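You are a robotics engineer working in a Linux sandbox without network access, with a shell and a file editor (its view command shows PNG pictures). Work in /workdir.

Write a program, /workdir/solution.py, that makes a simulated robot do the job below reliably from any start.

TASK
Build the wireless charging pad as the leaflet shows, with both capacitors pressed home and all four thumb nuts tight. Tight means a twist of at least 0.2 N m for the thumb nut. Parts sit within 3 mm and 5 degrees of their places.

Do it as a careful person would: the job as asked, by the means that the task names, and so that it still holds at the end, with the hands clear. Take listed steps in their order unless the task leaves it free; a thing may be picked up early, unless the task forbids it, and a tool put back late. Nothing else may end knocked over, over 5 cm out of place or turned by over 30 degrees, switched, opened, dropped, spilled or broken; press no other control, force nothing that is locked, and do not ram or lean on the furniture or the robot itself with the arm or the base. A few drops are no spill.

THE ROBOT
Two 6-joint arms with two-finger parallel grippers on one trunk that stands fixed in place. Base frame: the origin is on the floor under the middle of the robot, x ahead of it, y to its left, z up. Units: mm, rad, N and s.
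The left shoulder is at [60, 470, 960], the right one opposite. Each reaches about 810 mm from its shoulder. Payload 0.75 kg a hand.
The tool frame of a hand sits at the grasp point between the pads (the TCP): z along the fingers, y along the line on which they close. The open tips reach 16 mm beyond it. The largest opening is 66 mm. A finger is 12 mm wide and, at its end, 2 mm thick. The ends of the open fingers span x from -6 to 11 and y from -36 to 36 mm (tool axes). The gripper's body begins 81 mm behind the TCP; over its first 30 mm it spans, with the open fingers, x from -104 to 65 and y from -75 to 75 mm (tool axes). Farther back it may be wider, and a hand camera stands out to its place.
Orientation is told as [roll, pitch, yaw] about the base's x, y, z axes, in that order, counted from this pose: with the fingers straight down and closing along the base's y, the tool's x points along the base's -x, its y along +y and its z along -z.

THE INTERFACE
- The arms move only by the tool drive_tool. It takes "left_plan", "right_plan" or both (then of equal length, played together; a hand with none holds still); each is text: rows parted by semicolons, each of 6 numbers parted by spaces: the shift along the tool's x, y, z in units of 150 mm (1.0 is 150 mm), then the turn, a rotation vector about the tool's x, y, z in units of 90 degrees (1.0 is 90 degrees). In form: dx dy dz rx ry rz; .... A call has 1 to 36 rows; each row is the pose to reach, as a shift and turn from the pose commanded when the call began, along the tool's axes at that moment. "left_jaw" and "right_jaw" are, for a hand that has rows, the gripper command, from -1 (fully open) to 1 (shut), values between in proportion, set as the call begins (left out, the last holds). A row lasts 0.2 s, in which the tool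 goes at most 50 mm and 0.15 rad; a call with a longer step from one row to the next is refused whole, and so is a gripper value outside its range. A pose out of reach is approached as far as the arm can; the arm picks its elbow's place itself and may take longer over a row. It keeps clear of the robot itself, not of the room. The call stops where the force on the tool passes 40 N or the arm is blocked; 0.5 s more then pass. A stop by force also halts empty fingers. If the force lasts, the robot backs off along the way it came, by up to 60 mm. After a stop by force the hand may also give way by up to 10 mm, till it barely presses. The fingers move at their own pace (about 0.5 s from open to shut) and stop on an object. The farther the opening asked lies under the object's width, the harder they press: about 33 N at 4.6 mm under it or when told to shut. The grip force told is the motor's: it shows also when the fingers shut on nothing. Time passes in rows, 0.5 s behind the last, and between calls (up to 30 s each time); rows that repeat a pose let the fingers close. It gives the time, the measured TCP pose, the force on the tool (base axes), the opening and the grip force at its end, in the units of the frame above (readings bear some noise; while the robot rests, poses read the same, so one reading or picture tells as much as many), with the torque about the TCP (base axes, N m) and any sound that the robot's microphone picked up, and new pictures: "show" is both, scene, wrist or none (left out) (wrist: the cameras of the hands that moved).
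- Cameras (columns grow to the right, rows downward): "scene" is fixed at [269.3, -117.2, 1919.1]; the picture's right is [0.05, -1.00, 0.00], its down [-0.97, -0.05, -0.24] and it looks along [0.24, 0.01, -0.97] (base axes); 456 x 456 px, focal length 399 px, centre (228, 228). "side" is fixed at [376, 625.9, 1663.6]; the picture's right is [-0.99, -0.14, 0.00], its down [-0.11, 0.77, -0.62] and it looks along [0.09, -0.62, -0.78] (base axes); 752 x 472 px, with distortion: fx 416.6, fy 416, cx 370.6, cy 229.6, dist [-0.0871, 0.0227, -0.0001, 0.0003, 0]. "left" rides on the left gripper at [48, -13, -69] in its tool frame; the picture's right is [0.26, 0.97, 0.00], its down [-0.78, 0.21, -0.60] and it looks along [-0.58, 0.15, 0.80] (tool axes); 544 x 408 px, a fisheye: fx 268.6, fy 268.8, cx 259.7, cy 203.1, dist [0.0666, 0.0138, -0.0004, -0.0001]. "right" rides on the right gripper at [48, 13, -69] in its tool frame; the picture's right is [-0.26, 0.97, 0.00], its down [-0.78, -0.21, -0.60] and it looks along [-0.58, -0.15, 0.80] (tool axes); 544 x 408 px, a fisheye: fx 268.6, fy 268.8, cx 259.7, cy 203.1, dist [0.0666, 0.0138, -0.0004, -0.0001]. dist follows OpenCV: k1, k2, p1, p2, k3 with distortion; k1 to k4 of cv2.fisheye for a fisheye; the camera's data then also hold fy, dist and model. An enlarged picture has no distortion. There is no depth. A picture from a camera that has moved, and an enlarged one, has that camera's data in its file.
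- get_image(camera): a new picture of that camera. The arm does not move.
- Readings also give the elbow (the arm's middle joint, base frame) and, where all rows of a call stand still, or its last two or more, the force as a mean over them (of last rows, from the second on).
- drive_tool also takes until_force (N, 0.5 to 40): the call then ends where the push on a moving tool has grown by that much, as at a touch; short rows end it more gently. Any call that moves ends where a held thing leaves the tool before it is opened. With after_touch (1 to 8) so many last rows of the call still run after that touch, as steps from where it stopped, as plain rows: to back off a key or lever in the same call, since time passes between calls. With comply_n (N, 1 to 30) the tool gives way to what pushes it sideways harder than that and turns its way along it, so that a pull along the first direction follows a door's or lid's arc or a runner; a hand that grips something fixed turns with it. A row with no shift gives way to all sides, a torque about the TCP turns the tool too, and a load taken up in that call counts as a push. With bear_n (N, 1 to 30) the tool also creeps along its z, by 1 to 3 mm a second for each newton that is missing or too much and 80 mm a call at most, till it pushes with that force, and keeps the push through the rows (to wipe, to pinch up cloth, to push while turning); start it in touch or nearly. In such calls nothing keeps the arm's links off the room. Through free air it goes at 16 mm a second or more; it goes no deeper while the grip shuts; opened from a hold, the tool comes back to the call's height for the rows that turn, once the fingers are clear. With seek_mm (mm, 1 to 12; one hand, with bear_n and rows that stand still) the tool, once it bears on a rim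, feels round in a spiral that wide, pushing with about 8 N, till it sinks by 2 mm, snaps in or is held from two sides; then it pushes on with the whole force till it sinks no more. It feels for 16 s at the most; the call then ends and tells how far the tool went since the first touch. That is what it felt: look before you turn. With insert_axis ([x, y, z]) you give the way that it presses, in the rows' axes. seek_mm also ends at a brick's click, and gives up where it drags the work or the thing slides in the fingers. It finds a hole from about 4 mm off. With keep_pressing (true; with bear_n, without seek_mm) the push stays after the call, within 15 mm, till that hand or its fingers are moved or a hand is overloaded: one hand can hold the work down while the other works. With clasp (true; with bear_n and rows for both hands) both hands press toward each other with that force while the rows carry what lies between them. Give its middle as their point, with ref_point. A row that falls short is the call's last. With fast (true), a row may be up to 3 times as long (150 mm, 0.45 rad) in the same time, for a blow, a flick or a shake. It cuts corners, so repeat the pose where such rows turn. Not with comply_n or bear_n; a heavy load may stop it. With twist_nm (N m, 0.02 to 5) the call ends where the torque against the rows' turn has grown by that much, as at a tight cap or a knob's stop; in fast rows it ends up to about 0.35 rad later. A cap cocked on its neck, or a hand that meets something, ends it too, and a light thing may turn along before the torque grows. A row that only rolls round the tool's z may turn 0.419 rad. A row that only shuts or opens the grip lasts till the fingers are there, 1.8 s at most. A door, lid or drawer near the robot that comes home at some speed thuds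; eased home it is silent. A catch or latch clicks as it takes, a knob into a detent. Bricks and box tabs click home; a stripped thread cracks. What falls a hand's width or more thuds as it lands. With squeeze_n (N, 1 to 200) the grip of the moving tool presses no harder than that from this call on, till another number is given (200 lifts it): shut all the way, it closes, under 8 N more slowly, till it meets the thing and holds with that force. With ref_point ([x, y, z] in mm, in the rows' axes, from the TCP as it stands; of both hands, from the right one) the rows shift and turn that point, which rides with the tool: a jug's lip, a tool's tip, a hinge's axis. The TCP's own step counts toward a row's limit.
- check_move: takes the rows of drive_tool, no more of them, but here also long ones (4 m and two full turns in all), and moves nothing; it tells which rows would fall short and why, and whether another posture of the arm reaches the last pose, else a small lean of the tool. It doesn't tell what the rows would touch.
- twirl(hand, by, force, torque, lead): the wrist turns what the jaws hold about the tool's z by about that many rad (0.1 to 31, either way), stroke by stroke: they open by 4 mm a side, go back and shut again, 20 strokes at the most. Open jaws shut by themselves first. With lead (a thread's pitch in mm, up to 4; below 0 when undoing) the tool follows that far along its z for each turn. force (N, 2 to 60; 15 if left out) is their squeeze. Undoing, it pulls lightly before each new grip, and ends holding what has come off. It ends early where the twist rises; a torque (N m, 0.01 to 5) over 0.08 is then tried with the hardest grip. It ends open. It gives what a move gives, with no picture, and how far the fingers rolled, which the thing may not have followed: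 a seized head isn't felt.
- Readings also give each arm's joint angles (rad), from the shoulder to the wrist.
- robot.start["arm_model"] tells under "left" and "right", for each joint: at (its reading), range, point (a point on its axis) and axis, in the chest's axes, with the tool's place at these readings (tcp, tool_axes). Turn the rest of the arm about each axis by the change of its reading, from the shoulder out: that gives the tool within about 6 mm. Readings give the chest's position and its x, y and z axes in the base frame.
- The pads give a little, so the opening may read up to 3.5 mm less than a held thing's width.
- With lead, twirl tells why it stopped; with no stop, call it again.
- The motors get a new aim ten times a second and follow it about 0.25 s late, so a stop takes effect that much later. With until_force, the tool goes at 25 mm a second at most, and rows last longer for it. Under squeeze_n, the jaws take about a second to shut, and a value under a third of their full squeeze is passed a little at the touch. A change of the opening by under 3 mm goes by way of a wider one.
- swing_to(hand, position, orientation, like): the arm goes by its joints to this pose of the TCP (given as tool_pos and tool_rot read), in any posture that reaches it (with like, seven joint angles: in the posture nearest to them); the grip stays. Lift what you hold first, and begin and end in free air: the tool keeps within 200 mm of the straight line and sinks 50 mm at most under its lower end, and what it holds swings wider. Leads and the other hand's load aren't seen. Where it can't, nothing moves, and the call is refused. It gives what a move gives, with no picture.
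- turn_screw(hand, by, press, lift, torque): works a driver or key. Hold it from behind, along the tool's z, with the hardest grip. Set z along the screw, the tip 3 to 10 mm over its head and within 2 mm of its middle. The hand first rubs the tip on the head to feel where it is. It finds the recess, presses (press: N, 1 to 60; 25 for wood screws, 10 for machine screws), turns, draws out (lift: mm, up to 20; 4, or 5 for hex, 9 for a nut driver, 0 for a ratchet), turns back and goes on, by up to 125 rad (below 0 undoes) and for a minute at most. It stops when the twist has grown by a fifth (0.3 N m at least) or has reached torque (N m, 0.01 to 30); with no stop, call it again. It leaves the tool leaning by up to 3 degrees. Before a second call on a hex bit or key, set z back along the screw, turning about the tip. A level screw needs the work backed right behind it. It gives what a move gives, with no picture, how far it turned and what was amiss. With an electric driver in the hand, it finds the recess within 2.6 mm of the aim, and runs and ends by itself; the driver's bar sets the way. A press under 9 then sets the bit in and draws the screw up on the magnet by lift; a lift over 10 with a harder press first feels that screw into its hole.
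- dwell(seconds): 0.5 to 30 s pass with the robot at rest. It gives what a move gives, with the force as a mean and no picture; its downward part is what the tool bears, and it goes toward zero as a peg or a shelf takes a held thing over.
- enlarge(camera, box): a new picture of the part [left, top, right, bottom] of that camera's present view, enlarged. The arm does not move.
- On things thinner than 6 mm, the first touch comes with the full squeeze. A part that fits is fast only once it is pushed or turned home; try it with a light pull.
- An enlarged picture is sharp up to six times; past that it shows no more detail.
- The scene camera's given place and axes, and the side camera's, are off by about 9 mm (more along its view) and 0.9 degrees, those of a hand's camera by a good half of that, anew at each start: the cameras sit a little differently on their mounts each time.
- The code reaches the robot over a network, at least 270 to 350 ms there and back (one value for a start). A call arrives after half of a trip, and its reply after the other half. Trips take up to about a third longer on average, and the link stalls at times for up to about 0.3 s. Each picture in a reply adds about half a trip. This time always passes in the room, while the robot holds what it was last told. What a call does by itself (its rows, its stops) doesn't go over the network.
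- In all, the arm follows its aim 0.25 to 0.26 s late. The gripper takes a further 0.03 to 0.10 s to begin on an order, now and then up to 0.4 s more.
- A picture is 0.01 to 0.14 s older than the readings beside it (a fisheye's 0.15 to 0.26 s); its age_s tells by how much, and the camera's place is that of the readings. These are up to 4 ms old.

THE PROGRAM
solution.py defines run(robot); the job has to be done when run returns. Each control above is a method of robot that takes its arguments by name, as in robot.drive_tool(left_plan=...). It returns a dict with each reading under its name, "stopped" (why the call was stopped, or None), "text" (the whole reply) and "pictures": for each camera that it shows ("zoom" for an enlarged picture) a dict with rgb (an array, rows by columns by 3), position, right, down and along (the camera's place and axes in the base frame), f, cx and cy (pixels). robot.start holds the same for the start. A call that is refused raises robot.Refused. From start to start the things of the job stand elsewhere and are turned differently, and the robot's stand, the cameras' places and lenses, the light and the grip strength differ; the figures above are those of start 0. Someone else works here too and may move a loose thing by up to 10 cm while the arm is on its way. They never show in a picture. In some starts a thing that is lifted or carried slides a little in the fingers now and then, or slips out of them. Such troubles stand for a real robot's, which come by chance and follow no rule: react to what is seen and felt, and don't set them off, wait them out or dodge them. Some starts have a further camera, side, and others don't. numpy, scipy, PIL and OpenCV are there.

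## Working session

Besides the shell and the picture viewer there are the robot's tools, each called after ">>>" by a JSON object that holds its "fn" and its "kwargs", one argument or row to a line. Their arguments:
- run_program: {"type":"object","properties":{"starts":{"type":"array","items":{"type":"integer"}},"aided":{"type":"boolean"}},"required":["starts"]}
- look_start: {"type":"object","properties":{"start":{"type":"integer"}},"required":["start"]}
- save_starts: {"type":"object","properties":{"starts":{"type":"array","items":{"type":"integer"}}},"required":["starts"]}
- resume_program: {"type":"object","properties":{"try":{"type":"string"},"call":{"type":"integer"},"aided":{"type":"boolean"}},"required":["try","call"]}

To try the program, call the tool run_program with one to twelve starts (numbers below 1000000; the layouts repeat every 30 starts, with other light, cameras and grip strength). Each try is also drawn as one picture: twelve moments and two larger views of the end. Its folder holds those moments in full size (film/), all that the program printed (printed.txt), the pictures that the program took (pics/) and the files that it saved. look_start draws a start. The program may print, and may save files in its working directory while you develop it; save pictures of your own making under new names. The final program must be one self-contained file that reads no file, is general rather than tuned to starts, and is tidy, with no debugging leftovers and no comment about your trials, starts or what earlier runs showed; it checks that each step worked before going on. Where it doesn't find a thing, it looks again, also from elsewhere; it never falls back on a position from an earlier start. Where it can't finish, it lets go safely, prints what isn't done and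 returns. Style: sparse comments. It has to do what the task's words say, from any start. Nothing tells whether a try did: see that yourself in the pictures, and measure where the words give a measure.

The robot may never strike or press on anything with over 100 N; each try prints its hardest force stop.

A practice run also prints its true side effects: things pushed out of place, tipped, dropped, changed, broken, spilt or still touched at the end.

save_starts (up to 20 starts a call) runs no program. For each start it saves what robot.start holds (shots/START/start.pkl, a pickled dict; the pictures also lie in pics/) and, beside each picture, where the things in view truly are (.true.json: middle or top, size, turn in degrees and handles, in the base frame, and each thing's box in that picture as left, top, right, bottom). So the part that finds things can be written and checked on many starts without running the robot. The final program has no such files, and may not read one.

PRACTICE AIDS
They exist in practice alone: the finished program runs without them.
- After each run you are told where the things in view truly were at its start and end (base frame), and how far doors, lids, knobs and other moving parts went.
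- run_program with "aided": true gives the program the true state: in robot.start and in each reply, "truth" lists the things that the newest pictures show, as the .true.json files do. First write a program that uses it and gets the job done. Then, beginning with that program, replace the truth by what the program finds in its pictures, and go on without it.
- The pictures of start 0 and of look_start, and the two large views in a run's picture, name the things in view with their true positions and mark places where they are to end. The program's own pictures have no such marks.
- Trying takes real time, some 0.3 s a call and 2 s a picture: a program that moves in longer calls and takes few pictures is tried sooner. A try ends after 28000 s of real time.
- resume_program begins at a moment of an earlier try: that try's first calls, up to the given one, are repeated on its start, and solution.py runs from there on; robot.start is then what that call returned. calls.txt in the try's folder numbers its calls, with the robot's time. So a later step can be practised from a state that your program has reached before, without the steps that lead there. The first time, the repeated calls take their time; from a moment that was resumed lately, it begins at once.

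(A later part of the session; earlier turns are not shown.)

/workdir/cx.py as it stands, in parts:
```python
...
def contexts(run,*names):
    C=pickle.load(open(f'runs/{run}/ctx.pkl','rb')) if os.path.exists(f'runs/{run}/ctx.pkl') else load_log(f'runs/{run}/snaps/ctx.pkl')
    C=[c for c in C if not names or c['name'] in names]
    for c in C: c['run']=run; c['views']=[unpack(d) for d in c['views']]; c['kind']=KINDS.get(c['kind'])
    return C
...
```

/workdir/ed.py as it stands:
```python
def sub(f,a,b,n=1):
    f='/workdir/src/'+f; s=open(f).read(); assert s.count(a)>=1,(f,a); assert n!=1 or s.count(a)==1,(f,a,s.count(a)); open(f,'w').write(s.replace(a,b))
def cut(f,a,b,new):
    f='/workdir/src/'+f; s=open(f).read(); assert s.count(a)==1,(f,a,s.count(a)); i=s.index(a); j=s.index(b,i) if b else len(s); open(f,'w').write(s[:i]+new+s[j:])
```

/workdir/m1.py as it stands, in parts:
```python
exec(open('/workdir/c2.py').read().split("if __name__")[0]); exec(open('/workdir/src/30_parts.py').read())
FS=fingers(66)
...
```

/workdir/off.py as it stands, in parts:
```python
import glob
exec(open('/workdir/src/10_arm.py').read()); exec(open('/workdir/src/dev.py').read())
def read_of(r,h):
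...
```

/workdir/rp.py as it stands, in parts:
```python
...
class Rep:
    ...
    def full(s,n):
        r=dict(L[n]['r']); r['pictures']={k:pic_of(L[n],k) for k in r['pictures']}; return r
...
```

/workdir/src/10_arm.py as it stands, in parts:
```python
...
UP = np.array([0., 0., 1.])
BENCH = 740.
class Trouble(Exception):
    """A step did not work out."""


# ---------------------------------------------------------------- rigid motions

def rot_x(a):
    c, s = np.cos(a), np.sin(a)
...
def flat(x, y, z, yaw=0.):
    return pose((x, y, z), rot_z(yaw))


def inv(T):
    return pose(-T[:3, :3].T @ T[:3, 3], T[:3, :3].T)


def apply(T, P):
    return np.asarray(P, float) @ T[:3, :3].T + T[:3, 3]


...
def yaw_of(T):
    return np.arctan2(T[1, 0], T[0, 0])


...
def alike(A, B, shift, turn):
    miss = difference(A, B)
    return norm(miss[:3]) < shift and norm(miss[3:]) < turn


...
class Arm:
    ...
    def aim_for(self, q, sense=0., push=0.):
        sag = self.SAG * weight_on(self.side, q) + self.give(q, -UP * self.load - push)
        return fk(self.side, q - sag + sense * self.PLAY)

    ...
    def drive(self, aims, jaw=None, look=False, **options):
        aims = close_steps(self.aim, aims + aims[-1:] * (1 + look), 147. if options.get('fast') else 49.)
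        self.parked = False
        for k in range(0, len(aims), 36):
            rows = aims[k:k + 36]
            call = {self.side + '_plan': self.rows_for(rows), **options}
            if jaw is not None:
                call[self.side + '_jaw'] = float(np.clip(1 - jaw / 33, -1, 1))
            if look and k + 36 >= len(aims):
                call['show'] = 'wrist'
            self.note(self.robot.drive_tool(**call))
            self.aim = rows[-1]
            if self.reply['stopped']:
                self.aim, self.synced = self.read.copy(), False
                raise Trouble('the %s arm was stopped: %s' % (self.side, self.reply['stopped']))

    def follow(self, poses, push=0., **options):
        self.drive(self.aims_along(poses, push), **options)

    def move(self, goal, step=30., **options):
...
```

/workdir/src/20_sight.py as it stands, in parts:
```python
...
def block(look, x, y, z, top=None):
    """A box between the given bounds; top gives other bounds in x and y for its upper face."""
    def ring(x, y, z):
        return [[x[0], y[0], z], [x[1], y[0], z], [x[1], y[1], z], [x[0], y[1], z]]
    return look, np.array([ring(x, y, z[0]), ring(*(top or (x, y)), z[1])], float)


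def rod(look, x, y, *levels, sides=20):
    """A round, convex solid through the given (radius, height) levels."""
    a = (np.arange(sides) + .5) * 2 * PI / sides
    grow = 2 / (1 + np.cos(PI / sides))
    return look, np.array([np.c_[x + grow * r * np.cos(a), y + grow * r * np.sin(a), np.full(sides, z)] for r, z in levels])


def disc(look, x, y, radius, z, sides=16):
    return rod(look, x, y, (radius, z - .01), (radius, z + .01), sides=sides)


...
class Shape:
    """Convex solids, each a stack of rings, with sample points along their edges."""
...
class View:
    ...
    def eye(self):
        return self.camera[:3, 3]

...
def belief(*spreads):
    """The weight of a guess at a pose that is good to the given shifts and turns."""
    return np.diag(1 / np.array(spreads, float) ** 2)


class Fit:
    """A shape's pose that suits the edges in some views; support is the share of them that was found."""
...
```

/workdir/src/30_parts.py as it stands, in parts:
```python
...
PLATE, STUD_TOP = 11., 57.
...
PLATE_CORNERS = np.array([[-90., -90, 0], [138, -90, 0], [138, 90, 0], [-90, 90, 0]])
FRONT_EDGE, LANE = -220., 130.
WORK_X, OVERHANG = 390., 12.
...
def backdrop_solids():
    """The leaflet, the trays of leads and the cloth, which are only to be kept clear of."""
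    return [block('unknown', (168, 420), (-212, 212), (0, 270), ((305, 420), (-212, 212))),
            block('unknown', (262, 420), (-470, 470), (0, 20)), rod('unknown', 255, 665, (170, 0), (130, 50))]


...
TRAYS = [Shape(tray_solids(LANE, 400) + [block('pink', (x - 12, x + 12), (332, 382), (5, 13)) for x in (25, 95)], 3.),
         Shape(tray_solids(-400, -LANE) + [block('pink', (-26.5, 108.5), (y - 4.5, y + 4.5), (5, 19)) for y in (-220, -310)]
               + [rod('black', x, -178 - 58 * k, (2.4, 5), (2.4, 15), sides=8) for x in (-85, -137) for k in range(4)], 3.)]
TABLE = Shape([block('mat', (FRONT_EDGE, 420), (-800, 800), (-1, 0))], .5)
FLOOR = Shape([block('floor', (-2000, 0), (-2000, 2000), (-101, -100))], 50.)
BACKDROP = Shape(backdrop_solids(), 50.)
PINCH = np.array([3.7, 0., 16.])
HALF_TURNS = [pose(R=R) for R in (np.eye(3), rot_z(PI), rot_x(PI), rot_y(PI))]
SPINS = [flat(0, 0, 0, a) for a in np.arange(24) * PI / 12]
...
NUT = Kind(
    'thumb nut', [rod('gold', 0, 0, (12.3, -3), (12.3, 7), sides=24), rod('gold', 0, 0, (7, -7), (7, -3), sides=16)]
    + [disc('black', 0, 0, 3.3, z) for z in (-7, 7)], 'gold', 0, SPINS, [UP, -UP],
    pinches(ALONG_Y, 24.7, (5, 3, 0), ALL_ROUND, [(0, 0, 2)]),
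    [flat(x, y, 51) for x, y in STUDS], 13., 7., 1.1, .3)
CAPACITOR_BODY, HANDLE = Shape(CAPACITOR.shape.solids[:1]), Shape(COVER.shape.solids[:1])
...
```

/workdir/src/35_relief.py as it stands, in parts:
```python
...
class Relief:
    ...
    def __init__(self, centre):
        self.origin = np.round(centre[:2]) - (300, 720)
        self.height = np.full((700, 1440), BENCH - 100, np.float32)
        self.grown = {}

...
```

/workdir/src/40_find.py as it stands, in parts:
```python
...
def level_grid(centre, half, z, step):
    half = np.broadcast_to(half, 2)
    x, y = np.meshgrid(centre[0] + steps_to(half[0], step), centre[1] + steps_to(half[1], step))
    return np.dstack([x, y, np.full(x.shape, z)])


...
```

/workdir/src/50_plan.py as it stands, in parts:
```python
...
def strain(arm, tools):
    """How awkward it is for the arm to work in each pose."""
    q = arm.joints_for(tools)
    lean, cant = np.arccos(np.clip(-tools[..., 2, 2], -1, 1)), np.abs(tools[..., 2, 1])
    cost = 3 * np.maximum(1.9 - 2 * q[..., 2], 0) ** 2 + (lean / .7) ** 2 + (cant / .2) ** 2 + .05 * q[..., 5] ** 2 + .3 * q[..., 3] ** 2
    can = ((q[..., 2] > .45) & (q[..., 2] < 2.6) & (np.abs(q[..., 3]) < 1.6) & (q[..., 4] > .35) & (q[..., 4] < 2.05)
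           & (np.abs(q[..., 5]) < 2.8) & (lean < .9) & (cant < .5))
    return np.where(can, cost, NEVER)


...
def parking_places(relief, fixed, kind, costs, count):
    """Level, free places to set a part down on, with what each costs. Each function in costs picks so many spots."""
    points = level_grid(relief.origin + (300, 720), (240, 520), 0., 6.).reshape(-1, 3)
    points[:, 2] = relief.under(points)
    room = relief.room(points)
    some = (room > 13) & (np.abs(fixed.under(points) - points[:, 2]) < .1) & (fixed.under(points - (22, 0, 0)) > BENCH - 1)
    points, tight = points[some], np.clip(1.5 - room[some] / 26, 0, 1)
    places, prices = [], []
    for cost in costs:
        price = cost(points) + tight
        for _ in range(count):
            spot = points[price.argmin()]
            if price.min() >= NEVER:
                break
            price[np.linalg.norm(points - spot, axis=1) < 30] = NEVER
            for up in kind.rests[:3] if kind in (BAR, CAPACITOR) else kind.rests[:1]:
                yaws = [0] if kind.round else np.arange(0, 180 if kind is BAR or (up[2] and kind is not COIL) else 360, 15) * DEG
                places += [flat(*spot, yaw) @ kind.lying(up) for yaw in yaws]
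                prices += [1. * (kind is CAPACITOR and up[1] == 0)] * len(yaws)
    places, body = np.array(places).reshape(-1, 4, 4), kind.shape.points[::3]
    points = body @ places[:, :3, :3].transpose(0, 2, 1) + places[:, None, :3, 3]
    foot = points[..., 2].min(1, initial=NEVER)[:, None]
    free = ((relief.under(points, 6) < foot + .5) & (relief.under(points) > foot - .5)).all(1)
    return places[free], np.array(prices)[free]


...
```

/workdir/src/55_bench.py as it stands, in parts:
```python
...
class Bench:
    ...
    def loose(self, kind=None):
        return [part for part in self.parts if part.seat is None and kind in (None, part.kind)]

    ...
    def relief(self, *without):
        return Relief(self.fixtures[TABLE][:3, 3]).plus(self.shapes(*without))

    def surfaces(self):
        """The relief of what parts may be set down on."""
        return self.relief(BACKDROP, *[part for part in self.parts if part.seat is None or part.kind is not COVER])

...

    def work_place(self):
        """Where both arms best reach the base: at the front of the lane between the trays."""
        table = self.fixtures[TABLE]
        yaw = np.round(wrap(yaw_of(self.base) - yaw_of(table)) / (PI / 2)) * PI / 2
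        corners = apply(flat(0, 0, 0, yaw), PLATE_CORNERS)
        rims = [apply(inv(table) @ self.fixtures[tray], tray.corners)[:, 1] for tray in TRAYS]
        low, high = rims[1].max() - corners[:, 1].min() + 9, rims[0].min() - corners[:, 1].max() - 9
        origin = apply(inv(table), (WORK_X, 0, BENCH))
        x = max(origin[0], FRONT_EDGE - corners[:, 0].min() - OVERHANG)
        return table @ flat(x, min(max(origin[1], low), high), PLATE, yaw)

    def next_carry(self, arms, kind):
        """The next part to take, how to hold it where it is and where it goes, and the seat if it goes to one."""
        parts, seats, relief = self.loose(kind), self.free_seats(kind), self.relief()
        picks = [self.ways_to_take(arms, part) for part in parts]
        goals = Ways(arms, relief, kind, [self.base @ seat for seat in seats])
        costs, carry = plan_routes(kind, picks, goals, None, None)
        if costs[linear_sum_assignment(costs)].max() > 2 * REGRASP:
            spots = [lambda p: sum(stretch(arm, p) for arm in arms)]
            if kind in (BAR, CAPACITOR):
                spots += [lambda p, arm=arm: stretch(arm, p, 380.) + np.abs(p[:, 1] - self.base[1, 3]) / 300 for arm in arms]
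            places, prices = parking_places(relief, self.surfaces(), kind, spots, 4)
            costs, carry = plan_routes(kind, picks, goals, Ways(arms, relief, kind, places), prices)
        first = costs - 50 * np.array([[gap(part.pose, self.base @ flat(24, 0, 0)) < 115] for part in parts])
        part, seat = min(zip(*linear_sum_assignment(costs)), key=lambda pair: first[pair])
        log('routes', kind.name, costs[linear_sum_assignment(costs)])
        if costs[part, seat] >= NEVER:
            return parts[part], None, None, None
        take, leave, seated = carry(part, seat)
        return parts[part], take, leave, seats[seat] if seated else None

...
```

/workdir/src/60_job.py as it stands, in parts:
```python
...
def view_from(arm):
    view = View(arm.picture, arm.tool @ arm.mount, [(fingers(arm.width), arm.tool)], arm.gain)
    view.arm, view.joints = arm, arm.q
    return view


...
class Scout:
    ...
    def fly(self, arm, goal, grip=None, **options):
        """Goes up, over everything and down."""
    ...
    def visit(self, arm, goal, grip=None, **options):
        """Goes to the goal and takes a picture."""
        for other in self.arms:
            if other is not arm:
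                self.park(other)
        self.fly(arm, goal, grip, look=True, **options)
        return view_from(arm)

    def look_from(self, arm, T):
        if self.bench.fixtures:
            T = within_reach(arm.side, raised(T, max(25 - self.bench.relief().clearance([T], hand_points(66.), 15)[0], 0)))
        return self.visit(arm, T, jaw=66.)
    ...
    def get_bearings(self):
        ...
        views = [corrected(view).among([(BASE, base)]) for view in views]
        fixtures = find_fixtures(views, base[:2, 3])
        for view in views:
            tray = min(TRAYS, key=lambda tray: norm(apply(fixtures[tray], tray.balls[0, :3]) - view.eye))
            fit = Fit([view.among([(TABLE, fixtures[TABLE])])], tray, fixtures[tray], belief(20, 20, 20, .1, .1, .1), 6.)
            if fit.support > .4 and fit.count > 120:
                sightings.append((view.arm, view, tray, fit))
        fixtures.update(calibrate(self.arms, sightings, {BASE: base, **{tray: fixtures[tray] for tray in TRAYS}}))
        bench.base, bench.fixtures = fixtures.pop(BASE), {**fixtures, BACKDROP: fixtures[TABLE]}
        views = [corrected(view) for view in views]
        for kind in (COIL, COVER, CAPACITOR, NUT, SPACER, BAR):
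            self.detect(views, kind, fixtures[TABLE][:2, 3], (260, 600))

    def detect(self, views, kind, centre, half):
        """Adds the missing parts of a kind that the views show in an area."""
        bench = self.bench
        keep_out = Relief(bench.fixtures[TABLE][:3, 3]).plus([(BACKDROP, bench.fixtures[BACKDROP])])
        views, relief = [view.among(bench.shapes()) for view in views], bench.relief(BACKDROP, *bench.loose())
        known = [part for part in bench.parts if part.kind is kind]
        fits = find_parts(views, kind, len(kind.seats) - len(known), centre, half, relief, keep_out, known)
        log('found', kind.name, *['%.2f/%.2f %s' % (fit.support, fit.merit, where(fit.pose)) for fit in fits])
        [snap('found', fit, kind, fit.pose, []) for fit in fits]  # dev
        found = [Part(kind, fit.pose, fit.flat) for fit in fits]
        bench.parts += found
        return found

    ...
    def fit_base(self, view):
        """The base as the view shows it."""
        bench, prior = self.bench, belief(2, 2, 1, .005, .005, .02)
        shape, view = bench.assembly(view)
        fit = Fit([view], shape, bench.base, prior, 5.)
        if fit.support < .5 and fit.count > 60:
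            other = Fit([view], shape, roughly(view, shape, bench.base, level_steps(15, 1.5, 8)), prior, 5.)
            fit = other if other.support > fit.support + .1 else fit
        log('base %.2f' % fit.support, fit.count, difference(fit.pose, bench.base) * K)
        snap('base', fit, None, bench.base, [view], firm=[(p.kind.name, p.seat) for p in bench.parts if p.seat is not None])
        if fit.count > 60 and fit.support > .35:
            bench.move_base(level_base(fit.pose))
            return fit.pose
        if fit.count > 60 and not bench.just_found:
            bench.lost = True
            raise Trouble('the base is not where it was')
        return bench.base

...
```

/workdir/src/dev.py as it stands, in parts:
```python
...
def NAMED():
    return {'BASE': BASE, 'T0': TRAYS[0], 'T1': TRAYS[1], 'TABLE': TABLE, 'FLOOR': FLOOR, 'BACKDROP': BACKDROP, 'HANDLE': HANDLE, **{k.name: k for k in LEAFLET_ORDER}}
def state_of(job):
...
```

```bash
cd /workdir && cp -r src old/src_021 && cat ed.py && cat > /tmp/e.py <<'EOF'
from ed import *
sub('10_arm.py', """            if self.reply['stopped']:
                self.aim, self.synced = self.read.copy(), False
                raise Trouble('the %s arm was stopped: %s' % (self.side, self.reply['stopped']))
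""", """            if self.reply['stopped']:
                self.aim, self.synced = self.read.copy(), False
                raise Stopped(self.reply['stopped'])
            if 'out of reach' in self.reply['text']:
                self.aim, self.synced = self.aim_for(self.q), False
                raise Trouble('the %s arm fell short' % self.side)
""")
sub('10_arm.py', """    \"\"\"A step did not work out.\"\"\"
""", """    \"\"\"A step did not work out.\"\"\"


class Stopped(Trouble):
    \"\"\"The robot ended a move early.\"\"\"
""")
# the robot's stand
sub('30_parts.py', "BACKDROP = Shape(backdrop_solids(), 50.)\n", "BACKDROP = Shape(backdrop_solids(), 50.)\nSTAND = Shape([block('unknown', (0, 176), (-700, 700), (BENCH, 838))], 100.)\n")
sub('35_relief.py', """        self.origin = np.round(centre[:2]) - (300, 720)
        self.height = np.full((700, 1440), BENCH - 100, np.float32)
""", """        self.centre, self.origin = np.round(centre[:2]), np.array([150, np.round(centre[1]) - 720])
        self.height = np.full((int(centre[0]) + 250, 1440), BENCH - 100, np.float32)
""")
sub('50_plan.py', "level_grid(relief.origin + (300, 720), (240, 520), 0., 6.)", "level_grid(relief.centre, (240, 520), 0., 6.)")
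sub('50_plan.py', "(q[..., 2] < 2.6) & (np.abs(q[..., 3]) < 1.6) & (q[..., 4] > .35)", "(q[..., 2] < 2.42) & (np.abs(q[..., 3]) < 1.6) & (q[..., 4] > .45)")
sub('55_bench.py', "self.relief(BACKDROP, *[part", "self.relief(BACKDROP, STAND, *[part")
sub('60_job.py', "{**fixtures, BACKDROP: fixtures[TABLE]}", "{**fixtures, BACKDROP: fixtures[TABLE], STAND: np.eye(4)}")
sub('60_job.py', "bench.relief(BACKDROP, *bench.loose())", "bench.relief(BACKDROP, STAND, *bench.loose())")
sub('dev.py', "'HANDLE': HANDLE,", "'HANDLE': HANDLE, 'STAND': STAND,")
sub('60_job.py', """        self.fly(arm, goal, grip, look=True, **options)
        return view_from(arm)
""", """        self.fly(arm, goal, grip, look=True, **options)
        if not alike(arm.tool, goal, 20., .12):
            arm.synced = False
            raise Trouble('the %s arm did not arrive' % arm.side)
        return view_from(arm)
""")
sub('60_job.py', "if fit.count > 60 and not bench.just_found:", "if fit.count > 60 and fit.support < .25 and not bench.just_found:")
sub('30_parts.py', "'gold', 0, SPINS, [UP, -UP],", "'gold', 0, SPINS, [UP],")
# the base keeps its turn
cut('55_bench.py', "    def work_place(self):", "    def next_carry(", '''    def work_place(self):
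        """Where both arms best reach the base: at the front of the lane between the trays."""
        table = self.fixtures[TABLE]
        yaw = yaw_of(inv(table) @ self.base)
        corners = apply(flat(0, 0, 0, yaw), PLATE_CORNERS)
        rims = [apply(inv(table) @ self.fixtures[tray], tray.corners)[:, 1] for tray in TRAYS]
        low, high = rims[1].max() - corners[:, 1].min(), rims[0].min() - corners[:, 1].max()
        origin, margin = apply(inv(table), (WORK_X, 0, BENCH)), min(14., (high - low) / 2)
        x = max(origin[0], FRONT_EDGE - np.sort(corners[:, 0])[:2].mean() - OVERHANG)
        return table @ flat(x, min(max(origin[1], low + margin), high - margin), PLATE, yaw)

''')
EOF
python3 /tmp/e.py; grep -n "origin" src/*.py | grep -v '"""' | cut -c1-170; cat > u11.py <<'EOF'
exec(open('cx.py').read())
C=[c for r in ('021_start0','021_start7','021_start9') for c in contexts(r,'held','refit','nut','inspect') if c['kind'] is NUT]
for r in (2.3,2.6,3.,3.3):
    sh=Shape([rod('gold', 0, 0, (12.3, -3), (12.3, 7), sides=24), rod('gold', 0, 0, (7, -7), (7, -3), sides=16)]+[disc('black', 0, 0, r, z) for z in (-7, 7)],1.)
    S={}
    for c in C[::2]: S.setdefault(c['name'],[]).append(Fit(c['views'],sh,c['pose'],belief(1,1,1,.02,.02,.02),3.,doubtful=True).support)
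    print(r,{k:round(np.mean(v),3) for k,v in S.items()})
EOF
OMP_NUM_THREADS=1 python3 u11.py | sed 's/np.float64//g'
```

```text
def sub(f,a,b,n=1):
    f='/workdir/src/'+f; s=open(f).read(); assert s.count(a)>=1,(f,a); assert n!=1 or s.count(a)==1,(f,a,s.count(a)); open(f,'w').write(s.replace(a,b))
def cut(f,a,b,new):
    f='/workdir/src/'+f; s=open(f).read(); assert s.count(a)==1,(f,a,s.count(a)); i=s.index(a); j=s.index(b,i) if b else len(s); open(f,'w').write(s[:i]+new+s[j:])
src/35_relief.py:13:        self.centre, self.origin = np.round(centre[:2]), np.array([150, np.round(centre[1]) - 720])
src/35_relief.py:24:                x, y = np.arange(i0, i1)[:, None] + self.origin[0] - T[0, 3], np.arange(j0, j1) + self.origin[1] - T[1, 3]
src/35_relief.py:34:        return tuple(np.clip((points[..., k] - self.origin[k] + .5).astype(np.int32), 0, self.height.shape[k] - 1) for k in (0, 1))
src/55_bench.py:58:        origin, margin = apply(inv(table), (WORK_X, 0, BENCH)), min(14., (high - low) / 2)
src/55_bench.py:59:        x = max(origin[0], FRONT_EDGE - np.sort(corners[:, 0])[:2].mean() - OVERHANG)
src/55_bench.py:60:        return table @ flat(x, min(max(origin[1], low + margin), high - margin), PLATE, yaw)
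2.3 {'refit': (0.667), 'held': (0.788), 'inspect': (0.711), 'nut': (0.721)}
2.6 {'refit': (0.676), 'held': (0.72), 'inspect': (0.733), 'nut': (0.686)}
3.0 {'refit': (0.781), 'held': (0.843), 'inspect': (0.764), 'nut': (0.784)}
3.3 {'refit': (0.759), 'held': (0.89), 'inspect': (0.766), 'nut': (0.804)}
```

```bash
cd /workdir && ls && wc -l src/*.py && cat build.sh && cat src/10_arm.py
```

```text
__pycache__
build.sh
c1.py
c2.py
c3.py
c4.py
cx.py
d1.py
d2.py
d3.py
e1.py
e10.py
e11.py
e2.py
e3.py
e4.py
e5.py
e6.py
e7.py
e8.py
e9.py
ed.py
f1.py
f2.py
f3.py
g1.py
g2.py
g3.py
geo.py
h1.py
j1.py
kin.py
lg.py
lint.py
m1.py
mont.py
o.sh
off.py
old
p0.py
p1.py
p2.py
p3.py
pics
pl.py
q1.py
q2.py
q3.py
q4.py
rp.py
runs
s1.py
s2.py
s3.py
s4.py
shots
sn.py
solution.py
src
start0
t.py
t1.py
t2.py
t3.py
t4.py
t5.py
t6.py
t7.py
t8.py
t9.py
tw.py
u1.py
u10.py
u11.py
u2.py
u3.py
u4.py
u5.py
u6.py
u7.py
u8.py
u9.py
v
x11.py
x12.py
x7.py
xlib.py
   369 src/10_arm.py
   291 src/20_sight.py
   141 src/30_parts.py
    62 src/35_relief.py
    87 src/40_find.py
   240 src/45_detect.py
   148 src/50_plan.py
   125 src/55_bench.py
   222 src/60_job.py
   434 src/70_work.py
    94 src/dev.py
  2213 total
#!/bin/bash
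# dev build: build.sh ['extra python line' | file ...]
cd /workdir; cat src/[1-9]*.py src/dev.py > solution.py
for x in "$@"; do if [ -f "$x" ]; then cat "$x"; else echo "$x"; fi >> solution.py; done
python3 -m py_compile solution.py
"""Builds the wireless charging pad. Units: mm, rad, N."""
import copy
import itertools

import cv2
import numpy as np
from scipy import ndimage
from scipy.optimize import least_squares, linear_sum_assignment
from scipy.spatial.transform import Rotation

PI = np.pi
DEG = PI / 180
UP = np.array([0., 0., 1.])
BENCH = 740.


class Trouble(Exception):
    """A step did not work out."""


class Stopped(Trouble):
    """The robot ended a move early."""


# ---------------------------------------------------------------- rigid motions

def rot_x(a):
    c, s = np.cos(a), np.sin(a)
    return np.array([[1, 0, 0], [0, c, -s], [0, s, c]])


def rot_y(a):
    c, s = np.cos(a), np.sin(a)
    return np.array([[c, 0, s], [0, 1, 0], [-s, 0, c]])


def rot_z(a):
    c, s = np.cos(a), np.sin(a)
    return np.array([[c, -s, 0], [s, c, 0], [0, 0, 1]])


def rot_exp(v):
    return cv2.Rodrigues(np.array(v, float))[0]


def rot_log(R):
    v = np.array([R[2, 1] - R[1, 2], R[0, 2] - R[2, 0], R[1, 0] - R[0, 1]]) / 2
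    sine, cosine = norm(v), (R[0, 0] + R[1, 1] + R[2, 2] - 1) / 2
    if cosine < -.9:
        return Rotation.from_matrix(R[:3, :3]).as_rotvec()
    return v * (np.arctan2(sine, cosine) / sine if sine > 1e-9 else 1)


def pose(p=(0, 0, 0), R=None):
    T = np.eye(4)
    T[:3, 3] = p
    if R is not None:
        T[:3, :3] = R
    return T


def flat(x, y, z, yaw=0.):
    return pose((x, y, z), rot_z(yaw))


def inv(T):
    return pose(-T[:3, :3].T @ T[:3, 3], T[:3, :3].T)


def apply(T, P):
    return np.asarray(P, float) @ T[:3, :3].T + T[:3, 3]


def shifted(T, d):
    return pose(T[:3, 3] + d, T[:3, :3])


def raised(T, dz):
    return shifted(T, UP * dz)


def nudged(T, step):
    return pose(T[:3, 3] + step[:3], rot_exp(step[3:]) @ T[:3, :3])


def difference(T, start):
    return np.r_[T[:3, 3] - start[:3, 3], rot_log(T @ inv(start))]


def mean_pose(poses):
    return nudged(poses[0], np.mean([difference(T, poses[0]) for T in poses], 0))


def yaw_of(T):
    return np.arctan2(T[1, 0], T[0, 0])


def tilt_of(T):
    return np.arccos(np.clip(T[2, 2], -1, 1))


def wrap(a, period=2 * PI):
    return (a + period / 2) % period - period / 2


def norm(v):
    return float(np.linalg.norm(v))


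def unit(v):
    return v / np.maximum(np.linalg.norm(v, axis=-1, keepdims=True), 1e-9)


def span(low, high, spacing):
    return np.linspace(low, high, int(np.ceil((high - low) / spacing)) + 1)


def gap(A, B):
    return norm(A[:2, 3] - B[:2, 3])


def alike(A, B, shift, turn):
    miss = difference(A, B)
    return norm(miss[:3]) < shift and norm(miss[3:]) < turn


def about(point, R):
    return pose(point - R @ point, R)


# ---------------------------------------------------------------- arm kinematics

SHOULDER = {'left': np.array([60., 470., 960.]), 'right': np.array([60., -470., 960.])}
UPPER, FORE, HAND = 305.85, 300., 199.7
DOWN = np.diag([-1., 1., -1.])
FLANGE = np.array([[0., 0., 1.], [0., 1., 0.], [-1., 0., 0.]])
STIFFNESS = np.array([65., 200., 120., 30., 32., 7.]) * 1000


def chain(side, q):
    """The tool's pose, and a point on each joint's axis with that axis."""
    A0 = rot_z(q[0])
    A1 = A0 @ rot_y(q[1])
    A2 = A1 @ rot_y(q[2])
    A3 = A2 @ rot_x(q[3])
    A4 = A3 @ rot_y(q[4])
    s = SHOULDER[side]
    e = s + UPPER * A1[:, 0]
    w = e + FORE * A2[:, 0]
    T = pose(w + HAND * A4[:, 0], A4 @ rot_x(q[5]) @ FLANGE)
    return T, np.array([s, s, e, w, w, w]), np.array([UP, A0[:, 1], A0[:, 1], A2[:, 0], A3[:, 1], A4[:, 0]])


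def fk(side, q):
    return chain(side, q)[0]


def jacobian(side, q):
    T, points, axes = chain(side, q)
    return np.vstack([np.cross(axes, T[:3, 3] - points).T, axes.T])


def ik(side, T):
    """The joint angles for a pose of the tool, or for an array of poses."""
    x, y, z = np.moveaxis(T[..., :3, 3] - HAND * T[..., :3, 2] - SHOULDER[side], -1, 0)
    bend = np.arccos(np.clip((x * x + y * y + z * z - UPPER ** 2 - FORE ** 2) / (2 * UPPER * FORE), -1, 1))
    waist = np.arctan2(y, x)
    lift = -np.arctan2(z, np.hypot(x, y)) - np.arctan2(FORE * np.sin(bend), UPPER + FORE * np.cos(bend))
    cw, sw, cp, sp = np.cos(waist), np.sin(waist), np.cos(lift + bend), np.sin(lift + bend)
    forearm = np.stack([cw * cp, sw * cp, -sp, -sw, cw, 0 * cw, cw * sp, sw * sp, cp], -1).reshape(np.shape(x) + (3, 3))
    M = forearm @ T[..., :3, :3] @ FLANGE.T
    return np.stack([waist, lift, bend, np.arctan2(M[..., 1, 0], -M[..., 2, 0]),
                     np.arccos(np.clip(M[..., 0, 0], -1, 1)), np.arctan2(M[..., 0, 1], M[..., 0, 2])], -1)


def tool_at(p, yaw=0., lean=0., cant=0.):
    """Fingers down, turned by yaw; lean swings the tips away from the camera's side, cant along the jaws."""
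    return pose(p, rot_z(yaw) @ rot_y(-lean) @ rot_x(cant) @ DOWN)


def weight_on(side, q):
    """The arm's own weight as each joint bears it, in rough proportion."""
    T, _, axes = chain(side, q)
    hand = axes @ np.cross(T[:3, 2], -UP)
    a, b = np.cos(q[1]), np.cos(q[1] + q[2])
    return np.array([0, .65 * a + .34 * b + .12 * hand[1], b, hand[3], hand[4], 0])


def between(side, A, B):
    """A straight way from A to B on which the wrist rolls within its range."""
    def split(T):
        q = ik(side, T)
        M = rot_z(-q[0]) @ T[:3, :3] @ DOWN
        axis = np.cross(UP, M[:, 2])
        swing = unit(axis) * tilt_of(M)
        roll = yaw_of(rot_exp(-swing) @ M)
        roll += 2 * PI * np.round((-q[5] - roll) / (2 * PI))
        return np.r_[T[:3, 3], swing, q[0], roll]

    a, b = split(A), split(B)

    def at(t):
        v = a + (b - a) * t
        return pose(v[:3], rot_z(v[6]) @ rot_exp(v[3:6]) @ rot_z(v[7]) @ DOWN)

    turn = np.hypot(abs(b[6] + b[7] - a[6] - a[7]), norm(b[3:6] - a[3:6]) + abs(b[6] - a[6]) * max(norm(a[3:6]), norm(b[3:6])))
    return at, norm(b[:3] - a[:3]), turn


def way(side, A, B, step):
    """The poses of the rows from A to B; the last rows are short."""
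    at, length, turn = between(side, A, B)
    steps, last = [], 2.5
    while sum(steps) < max(length, turn * step / .125, 1e-6):
        steps.append(min(last, step))
        last *= 2.2
    if len(steps) > 4:
        steps.append(steps[-1] / 3)
    return [at(t) for t in np.cumsum(steps[::-1]) / sum(steps)]


def within_reach(side, T):
    wrist = T[:3, 3] - HAND * T[:3, 2] - SHOULDER[side]
    return shifted(T, -unit(wrist) * max(norm(wrist) - 594, 0))


class Arm:
    """One soft arm. Its aims are set off by each joint's sag and friction, so that it stops where it is meant to."""

    SAG = np.array([0, 26., 11.9, 7.3, 7.3, 0]) / 1000
    PLAY = np.array([4.2, 13., 8.5, 2.4, 2., 4.8]) / 1000
    STILL = np.array([.5, .6, .8, 1.2, 1.5, 2.]) / 1000
    RUN_UP = np.array([18, 40, 30]) / 1000

    def __init__(self, robot, side):
        self.robot, self.side = robot, side
        self.offset, self.root = np.zeros(6), np.eye(4)
        self.bias, self.clicked = {1: np.zeros(6), -1: np.zeros(6)}, False
        self.load, self.gain, self.mounts = 0., np.ones(3), []
        self.note(robot.start)
        self.mount = self.told_mount
        self.aim, self.synced, self.parked = self.read.copy(), False, False

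    def note(self, reply):
        side = self.side
        self.reply = reply
        turn = Rotation.from_euler('xyz', reply[side + '_tool_rot']).as_matrix()
        self.read = pose(reply[side + '_tool_pos'], turn @ DOWN)
        self.width = float(reply[side + '_gripper_width'])
        heard = str(reply.get('heard'))
        self.clicked = ('snap' in heard or self.clicked) and 'pop' not in heard.split('snap')[-1]
        self.picture = (reply.get('pictures') or {}).get(side)
        if self.picture is not None:
            if len(self.mounts) < 10:
                self.mounts.append(inv(self.read) @ camera_pose(self.picture))
                self.told_mount = mean_pose(self.mounts)
            self.read = camera_pose(self.picture) @ inv(self.told_mount)
        self.q = ik(side, self.read)

    @property
    def tool(self):
        return self.root @ fk(self.side, self.q + self.offset)

    def joints_for(self, T):
        return ik(self.side, inv(self.root) @ T) - self.offset

    def give(self, q, force):
        return jacobian(self.side, q)[:3].T @ force / STIFFNESS

    def aim_for(self, q, sense=0., push=0.):
        sag = self.SAG * weight_on(self.side, q) + self.give(q, -UP * self.load - push)
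        return fk(self.side, q - sag + sense * self.PLAY)

    def senses(self, joints):
        """The way that each joint last went, row by row."""
        sense, turned = np.zeros(6), self.q
        for q in joints:
            moved = np.abs(q - turned) > self.STILL
            sense, turned = np.where(moved, np.sign(q - turned), sense), np.where(moved, q, turned)
            yield sense

    def aims_along(self, poses, push=0.):
        joints = self.joints_for(np.array(poses))
        return [self.aim_for(q, sense, push) for q, sense in zip(joints, self.senses(joints))]

    def rows_for(self, aims):
        rows = []
        for T in aims:
            D = inv(self.aim) @ T
            rows.append(' '.join('%.6f' % v for v in np.r_[D[:3, 3] / 150, rot_log(D) / (PI / 2)]))
        return '; '.join(rows)

    def sync(self):
        """Makes the commanded pose a known one. Needs free air."""
        T = self.aim_for(self.q)
        turn = Rotation.from_matrix(T[:3, :3] @ DOWN).as_euler('xyz')
        self.note(self.robot.swing_to(hand=self.side, position=T[:3, 3].tolist(), orientation=turn.tolist()))
        self.aim, self.synced = T, True

    def drive(self, aims, jaw=None, look=False, **options):
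        aims = close_steps(self.aim, aims + aims[-1:] * (1 + look), 147. if options.get('fast') else 49.)
        self.parked = False
        for k in range(0, len(aims), 36):
            rows = aims[k:k + 36]
            call = {self.side + '_plan': self.rows_for(rows), **options}
            if jaw is not None:
                call[self.side + '_jaw'] = float(np.clip(1 - jaw / 33, -1, 1))
            if look and k + 36 >= len(aims):
                call['show'] = 'wrist'
            self.note(self.robot.drive_tool(**call))
            self.aim = rows[-1]
            if self.reply['stopped']:
                self.aim, self.synced = self.read.copy(), False
                raise Stopped(self.reply['stopped'])
            if 'out of reach' in self.reply['text']:
                self.aim, self.synced = self.aim_for(self.q), False
                raise Trouble('the %s arm fell short' % self.side)

    def follow(self, poses, push=0., **options):
        self.drive(self.aims_along(poses, push), **options)

    def move(self, goal, step=30., **options):
        self.follow(way(self.side, self.tool, goal, step), **options)

    def rise(self, height, **options):
        self.move(within_reach(self.side, raised(self.tool, height)), 15., **options)

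    def home_in(self, goal, onward, **options):
        """Comes down on the goal by a run-up that leaves the joints set to sink so far onward,
        and learns by how much that misses."""
        low, q, high = (self.joints_for(raised(goal, z)) for z in (-onward, 0, 12))
        elbow, (_, points, axes) = 1 if low[2] > high[2] else -1, chain(self.side, high)
        slant = np.cross(points[3] - points[:3], axes[:3]).T @ (self.RUN_UP * (1, 1, elbow))
        run_up = [12 * UP + t * slant for t in (1, 1, 1, .75, .5, .25, 0)] + [8 * UP, 4 * UP, 0 * UP]
        *_, sense = self.senses(self.joints_for(np.array([shifted(goal, d) for d in run_up])))
        end = self.aim_for(q + self.bias[elbow], np.r_[1, 1, elbow, sense[3:]])
        clear = [raised(self.tool, z) for z in span(0, max(goal[2, 3] + 16 - self.tool[2, 3], 0), 8)[1:]]
        aims = self.aims_along(clear) if clear else []
        self.drive(aims + close_steps((aims or [self.aim])[-1], [shifted(end, d) for d in run_up], 16.), **options)
        self.bias[elbow] = np.clip(self.bias[elbow] + .35 * np.clip(q - self.q, -.006, .006), -.01, .01)
        log('home', self.side[0], elbow, difference(self.tool, goal) * K, 'bias', self.bias[elbow] * 1000, 'q2 %.2f' % self.q[2])

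    def sink(self, depth, **options):
        self.drive([raised(self.aim, -z) for z in span(0, depth, 4.5)[1:]], **options)

    def push_harder(self, force):
        self.drive([fk(self.side, ik(self.side, self.aim) + self.give(self.q, force))] * 2)

    def relax(self):
        self.drive([self.aim_for(self.q)])

    def set_jaws(self, opening, **options):
        self.drive([self.aim] * 3, jaw=opening, **options)


def close_steps(start, aims, longest=49.):
    """Splits rows that are longer than a row may be."""
    out = []
    for T in aims:
        d, w = T[:3, 3] - start[:3, 3], rot_log(T @ inv(start))
        n = int(max(norm(d), norm(w) * 333) / longest) + 1
        out += [pose(start[:3, 3] + d * k / n, rot_exp(w * k / n) @ start[:3, :3]) for k in range(1, n)] + [T]
        start = T
    return out


def camera_pose(picture):
    axes = np.array([picture['right'], picture['down'], picture['along']], float).T
    return pose(picture['position'], Rotation.from_matrix(axes).as_matrix())
```

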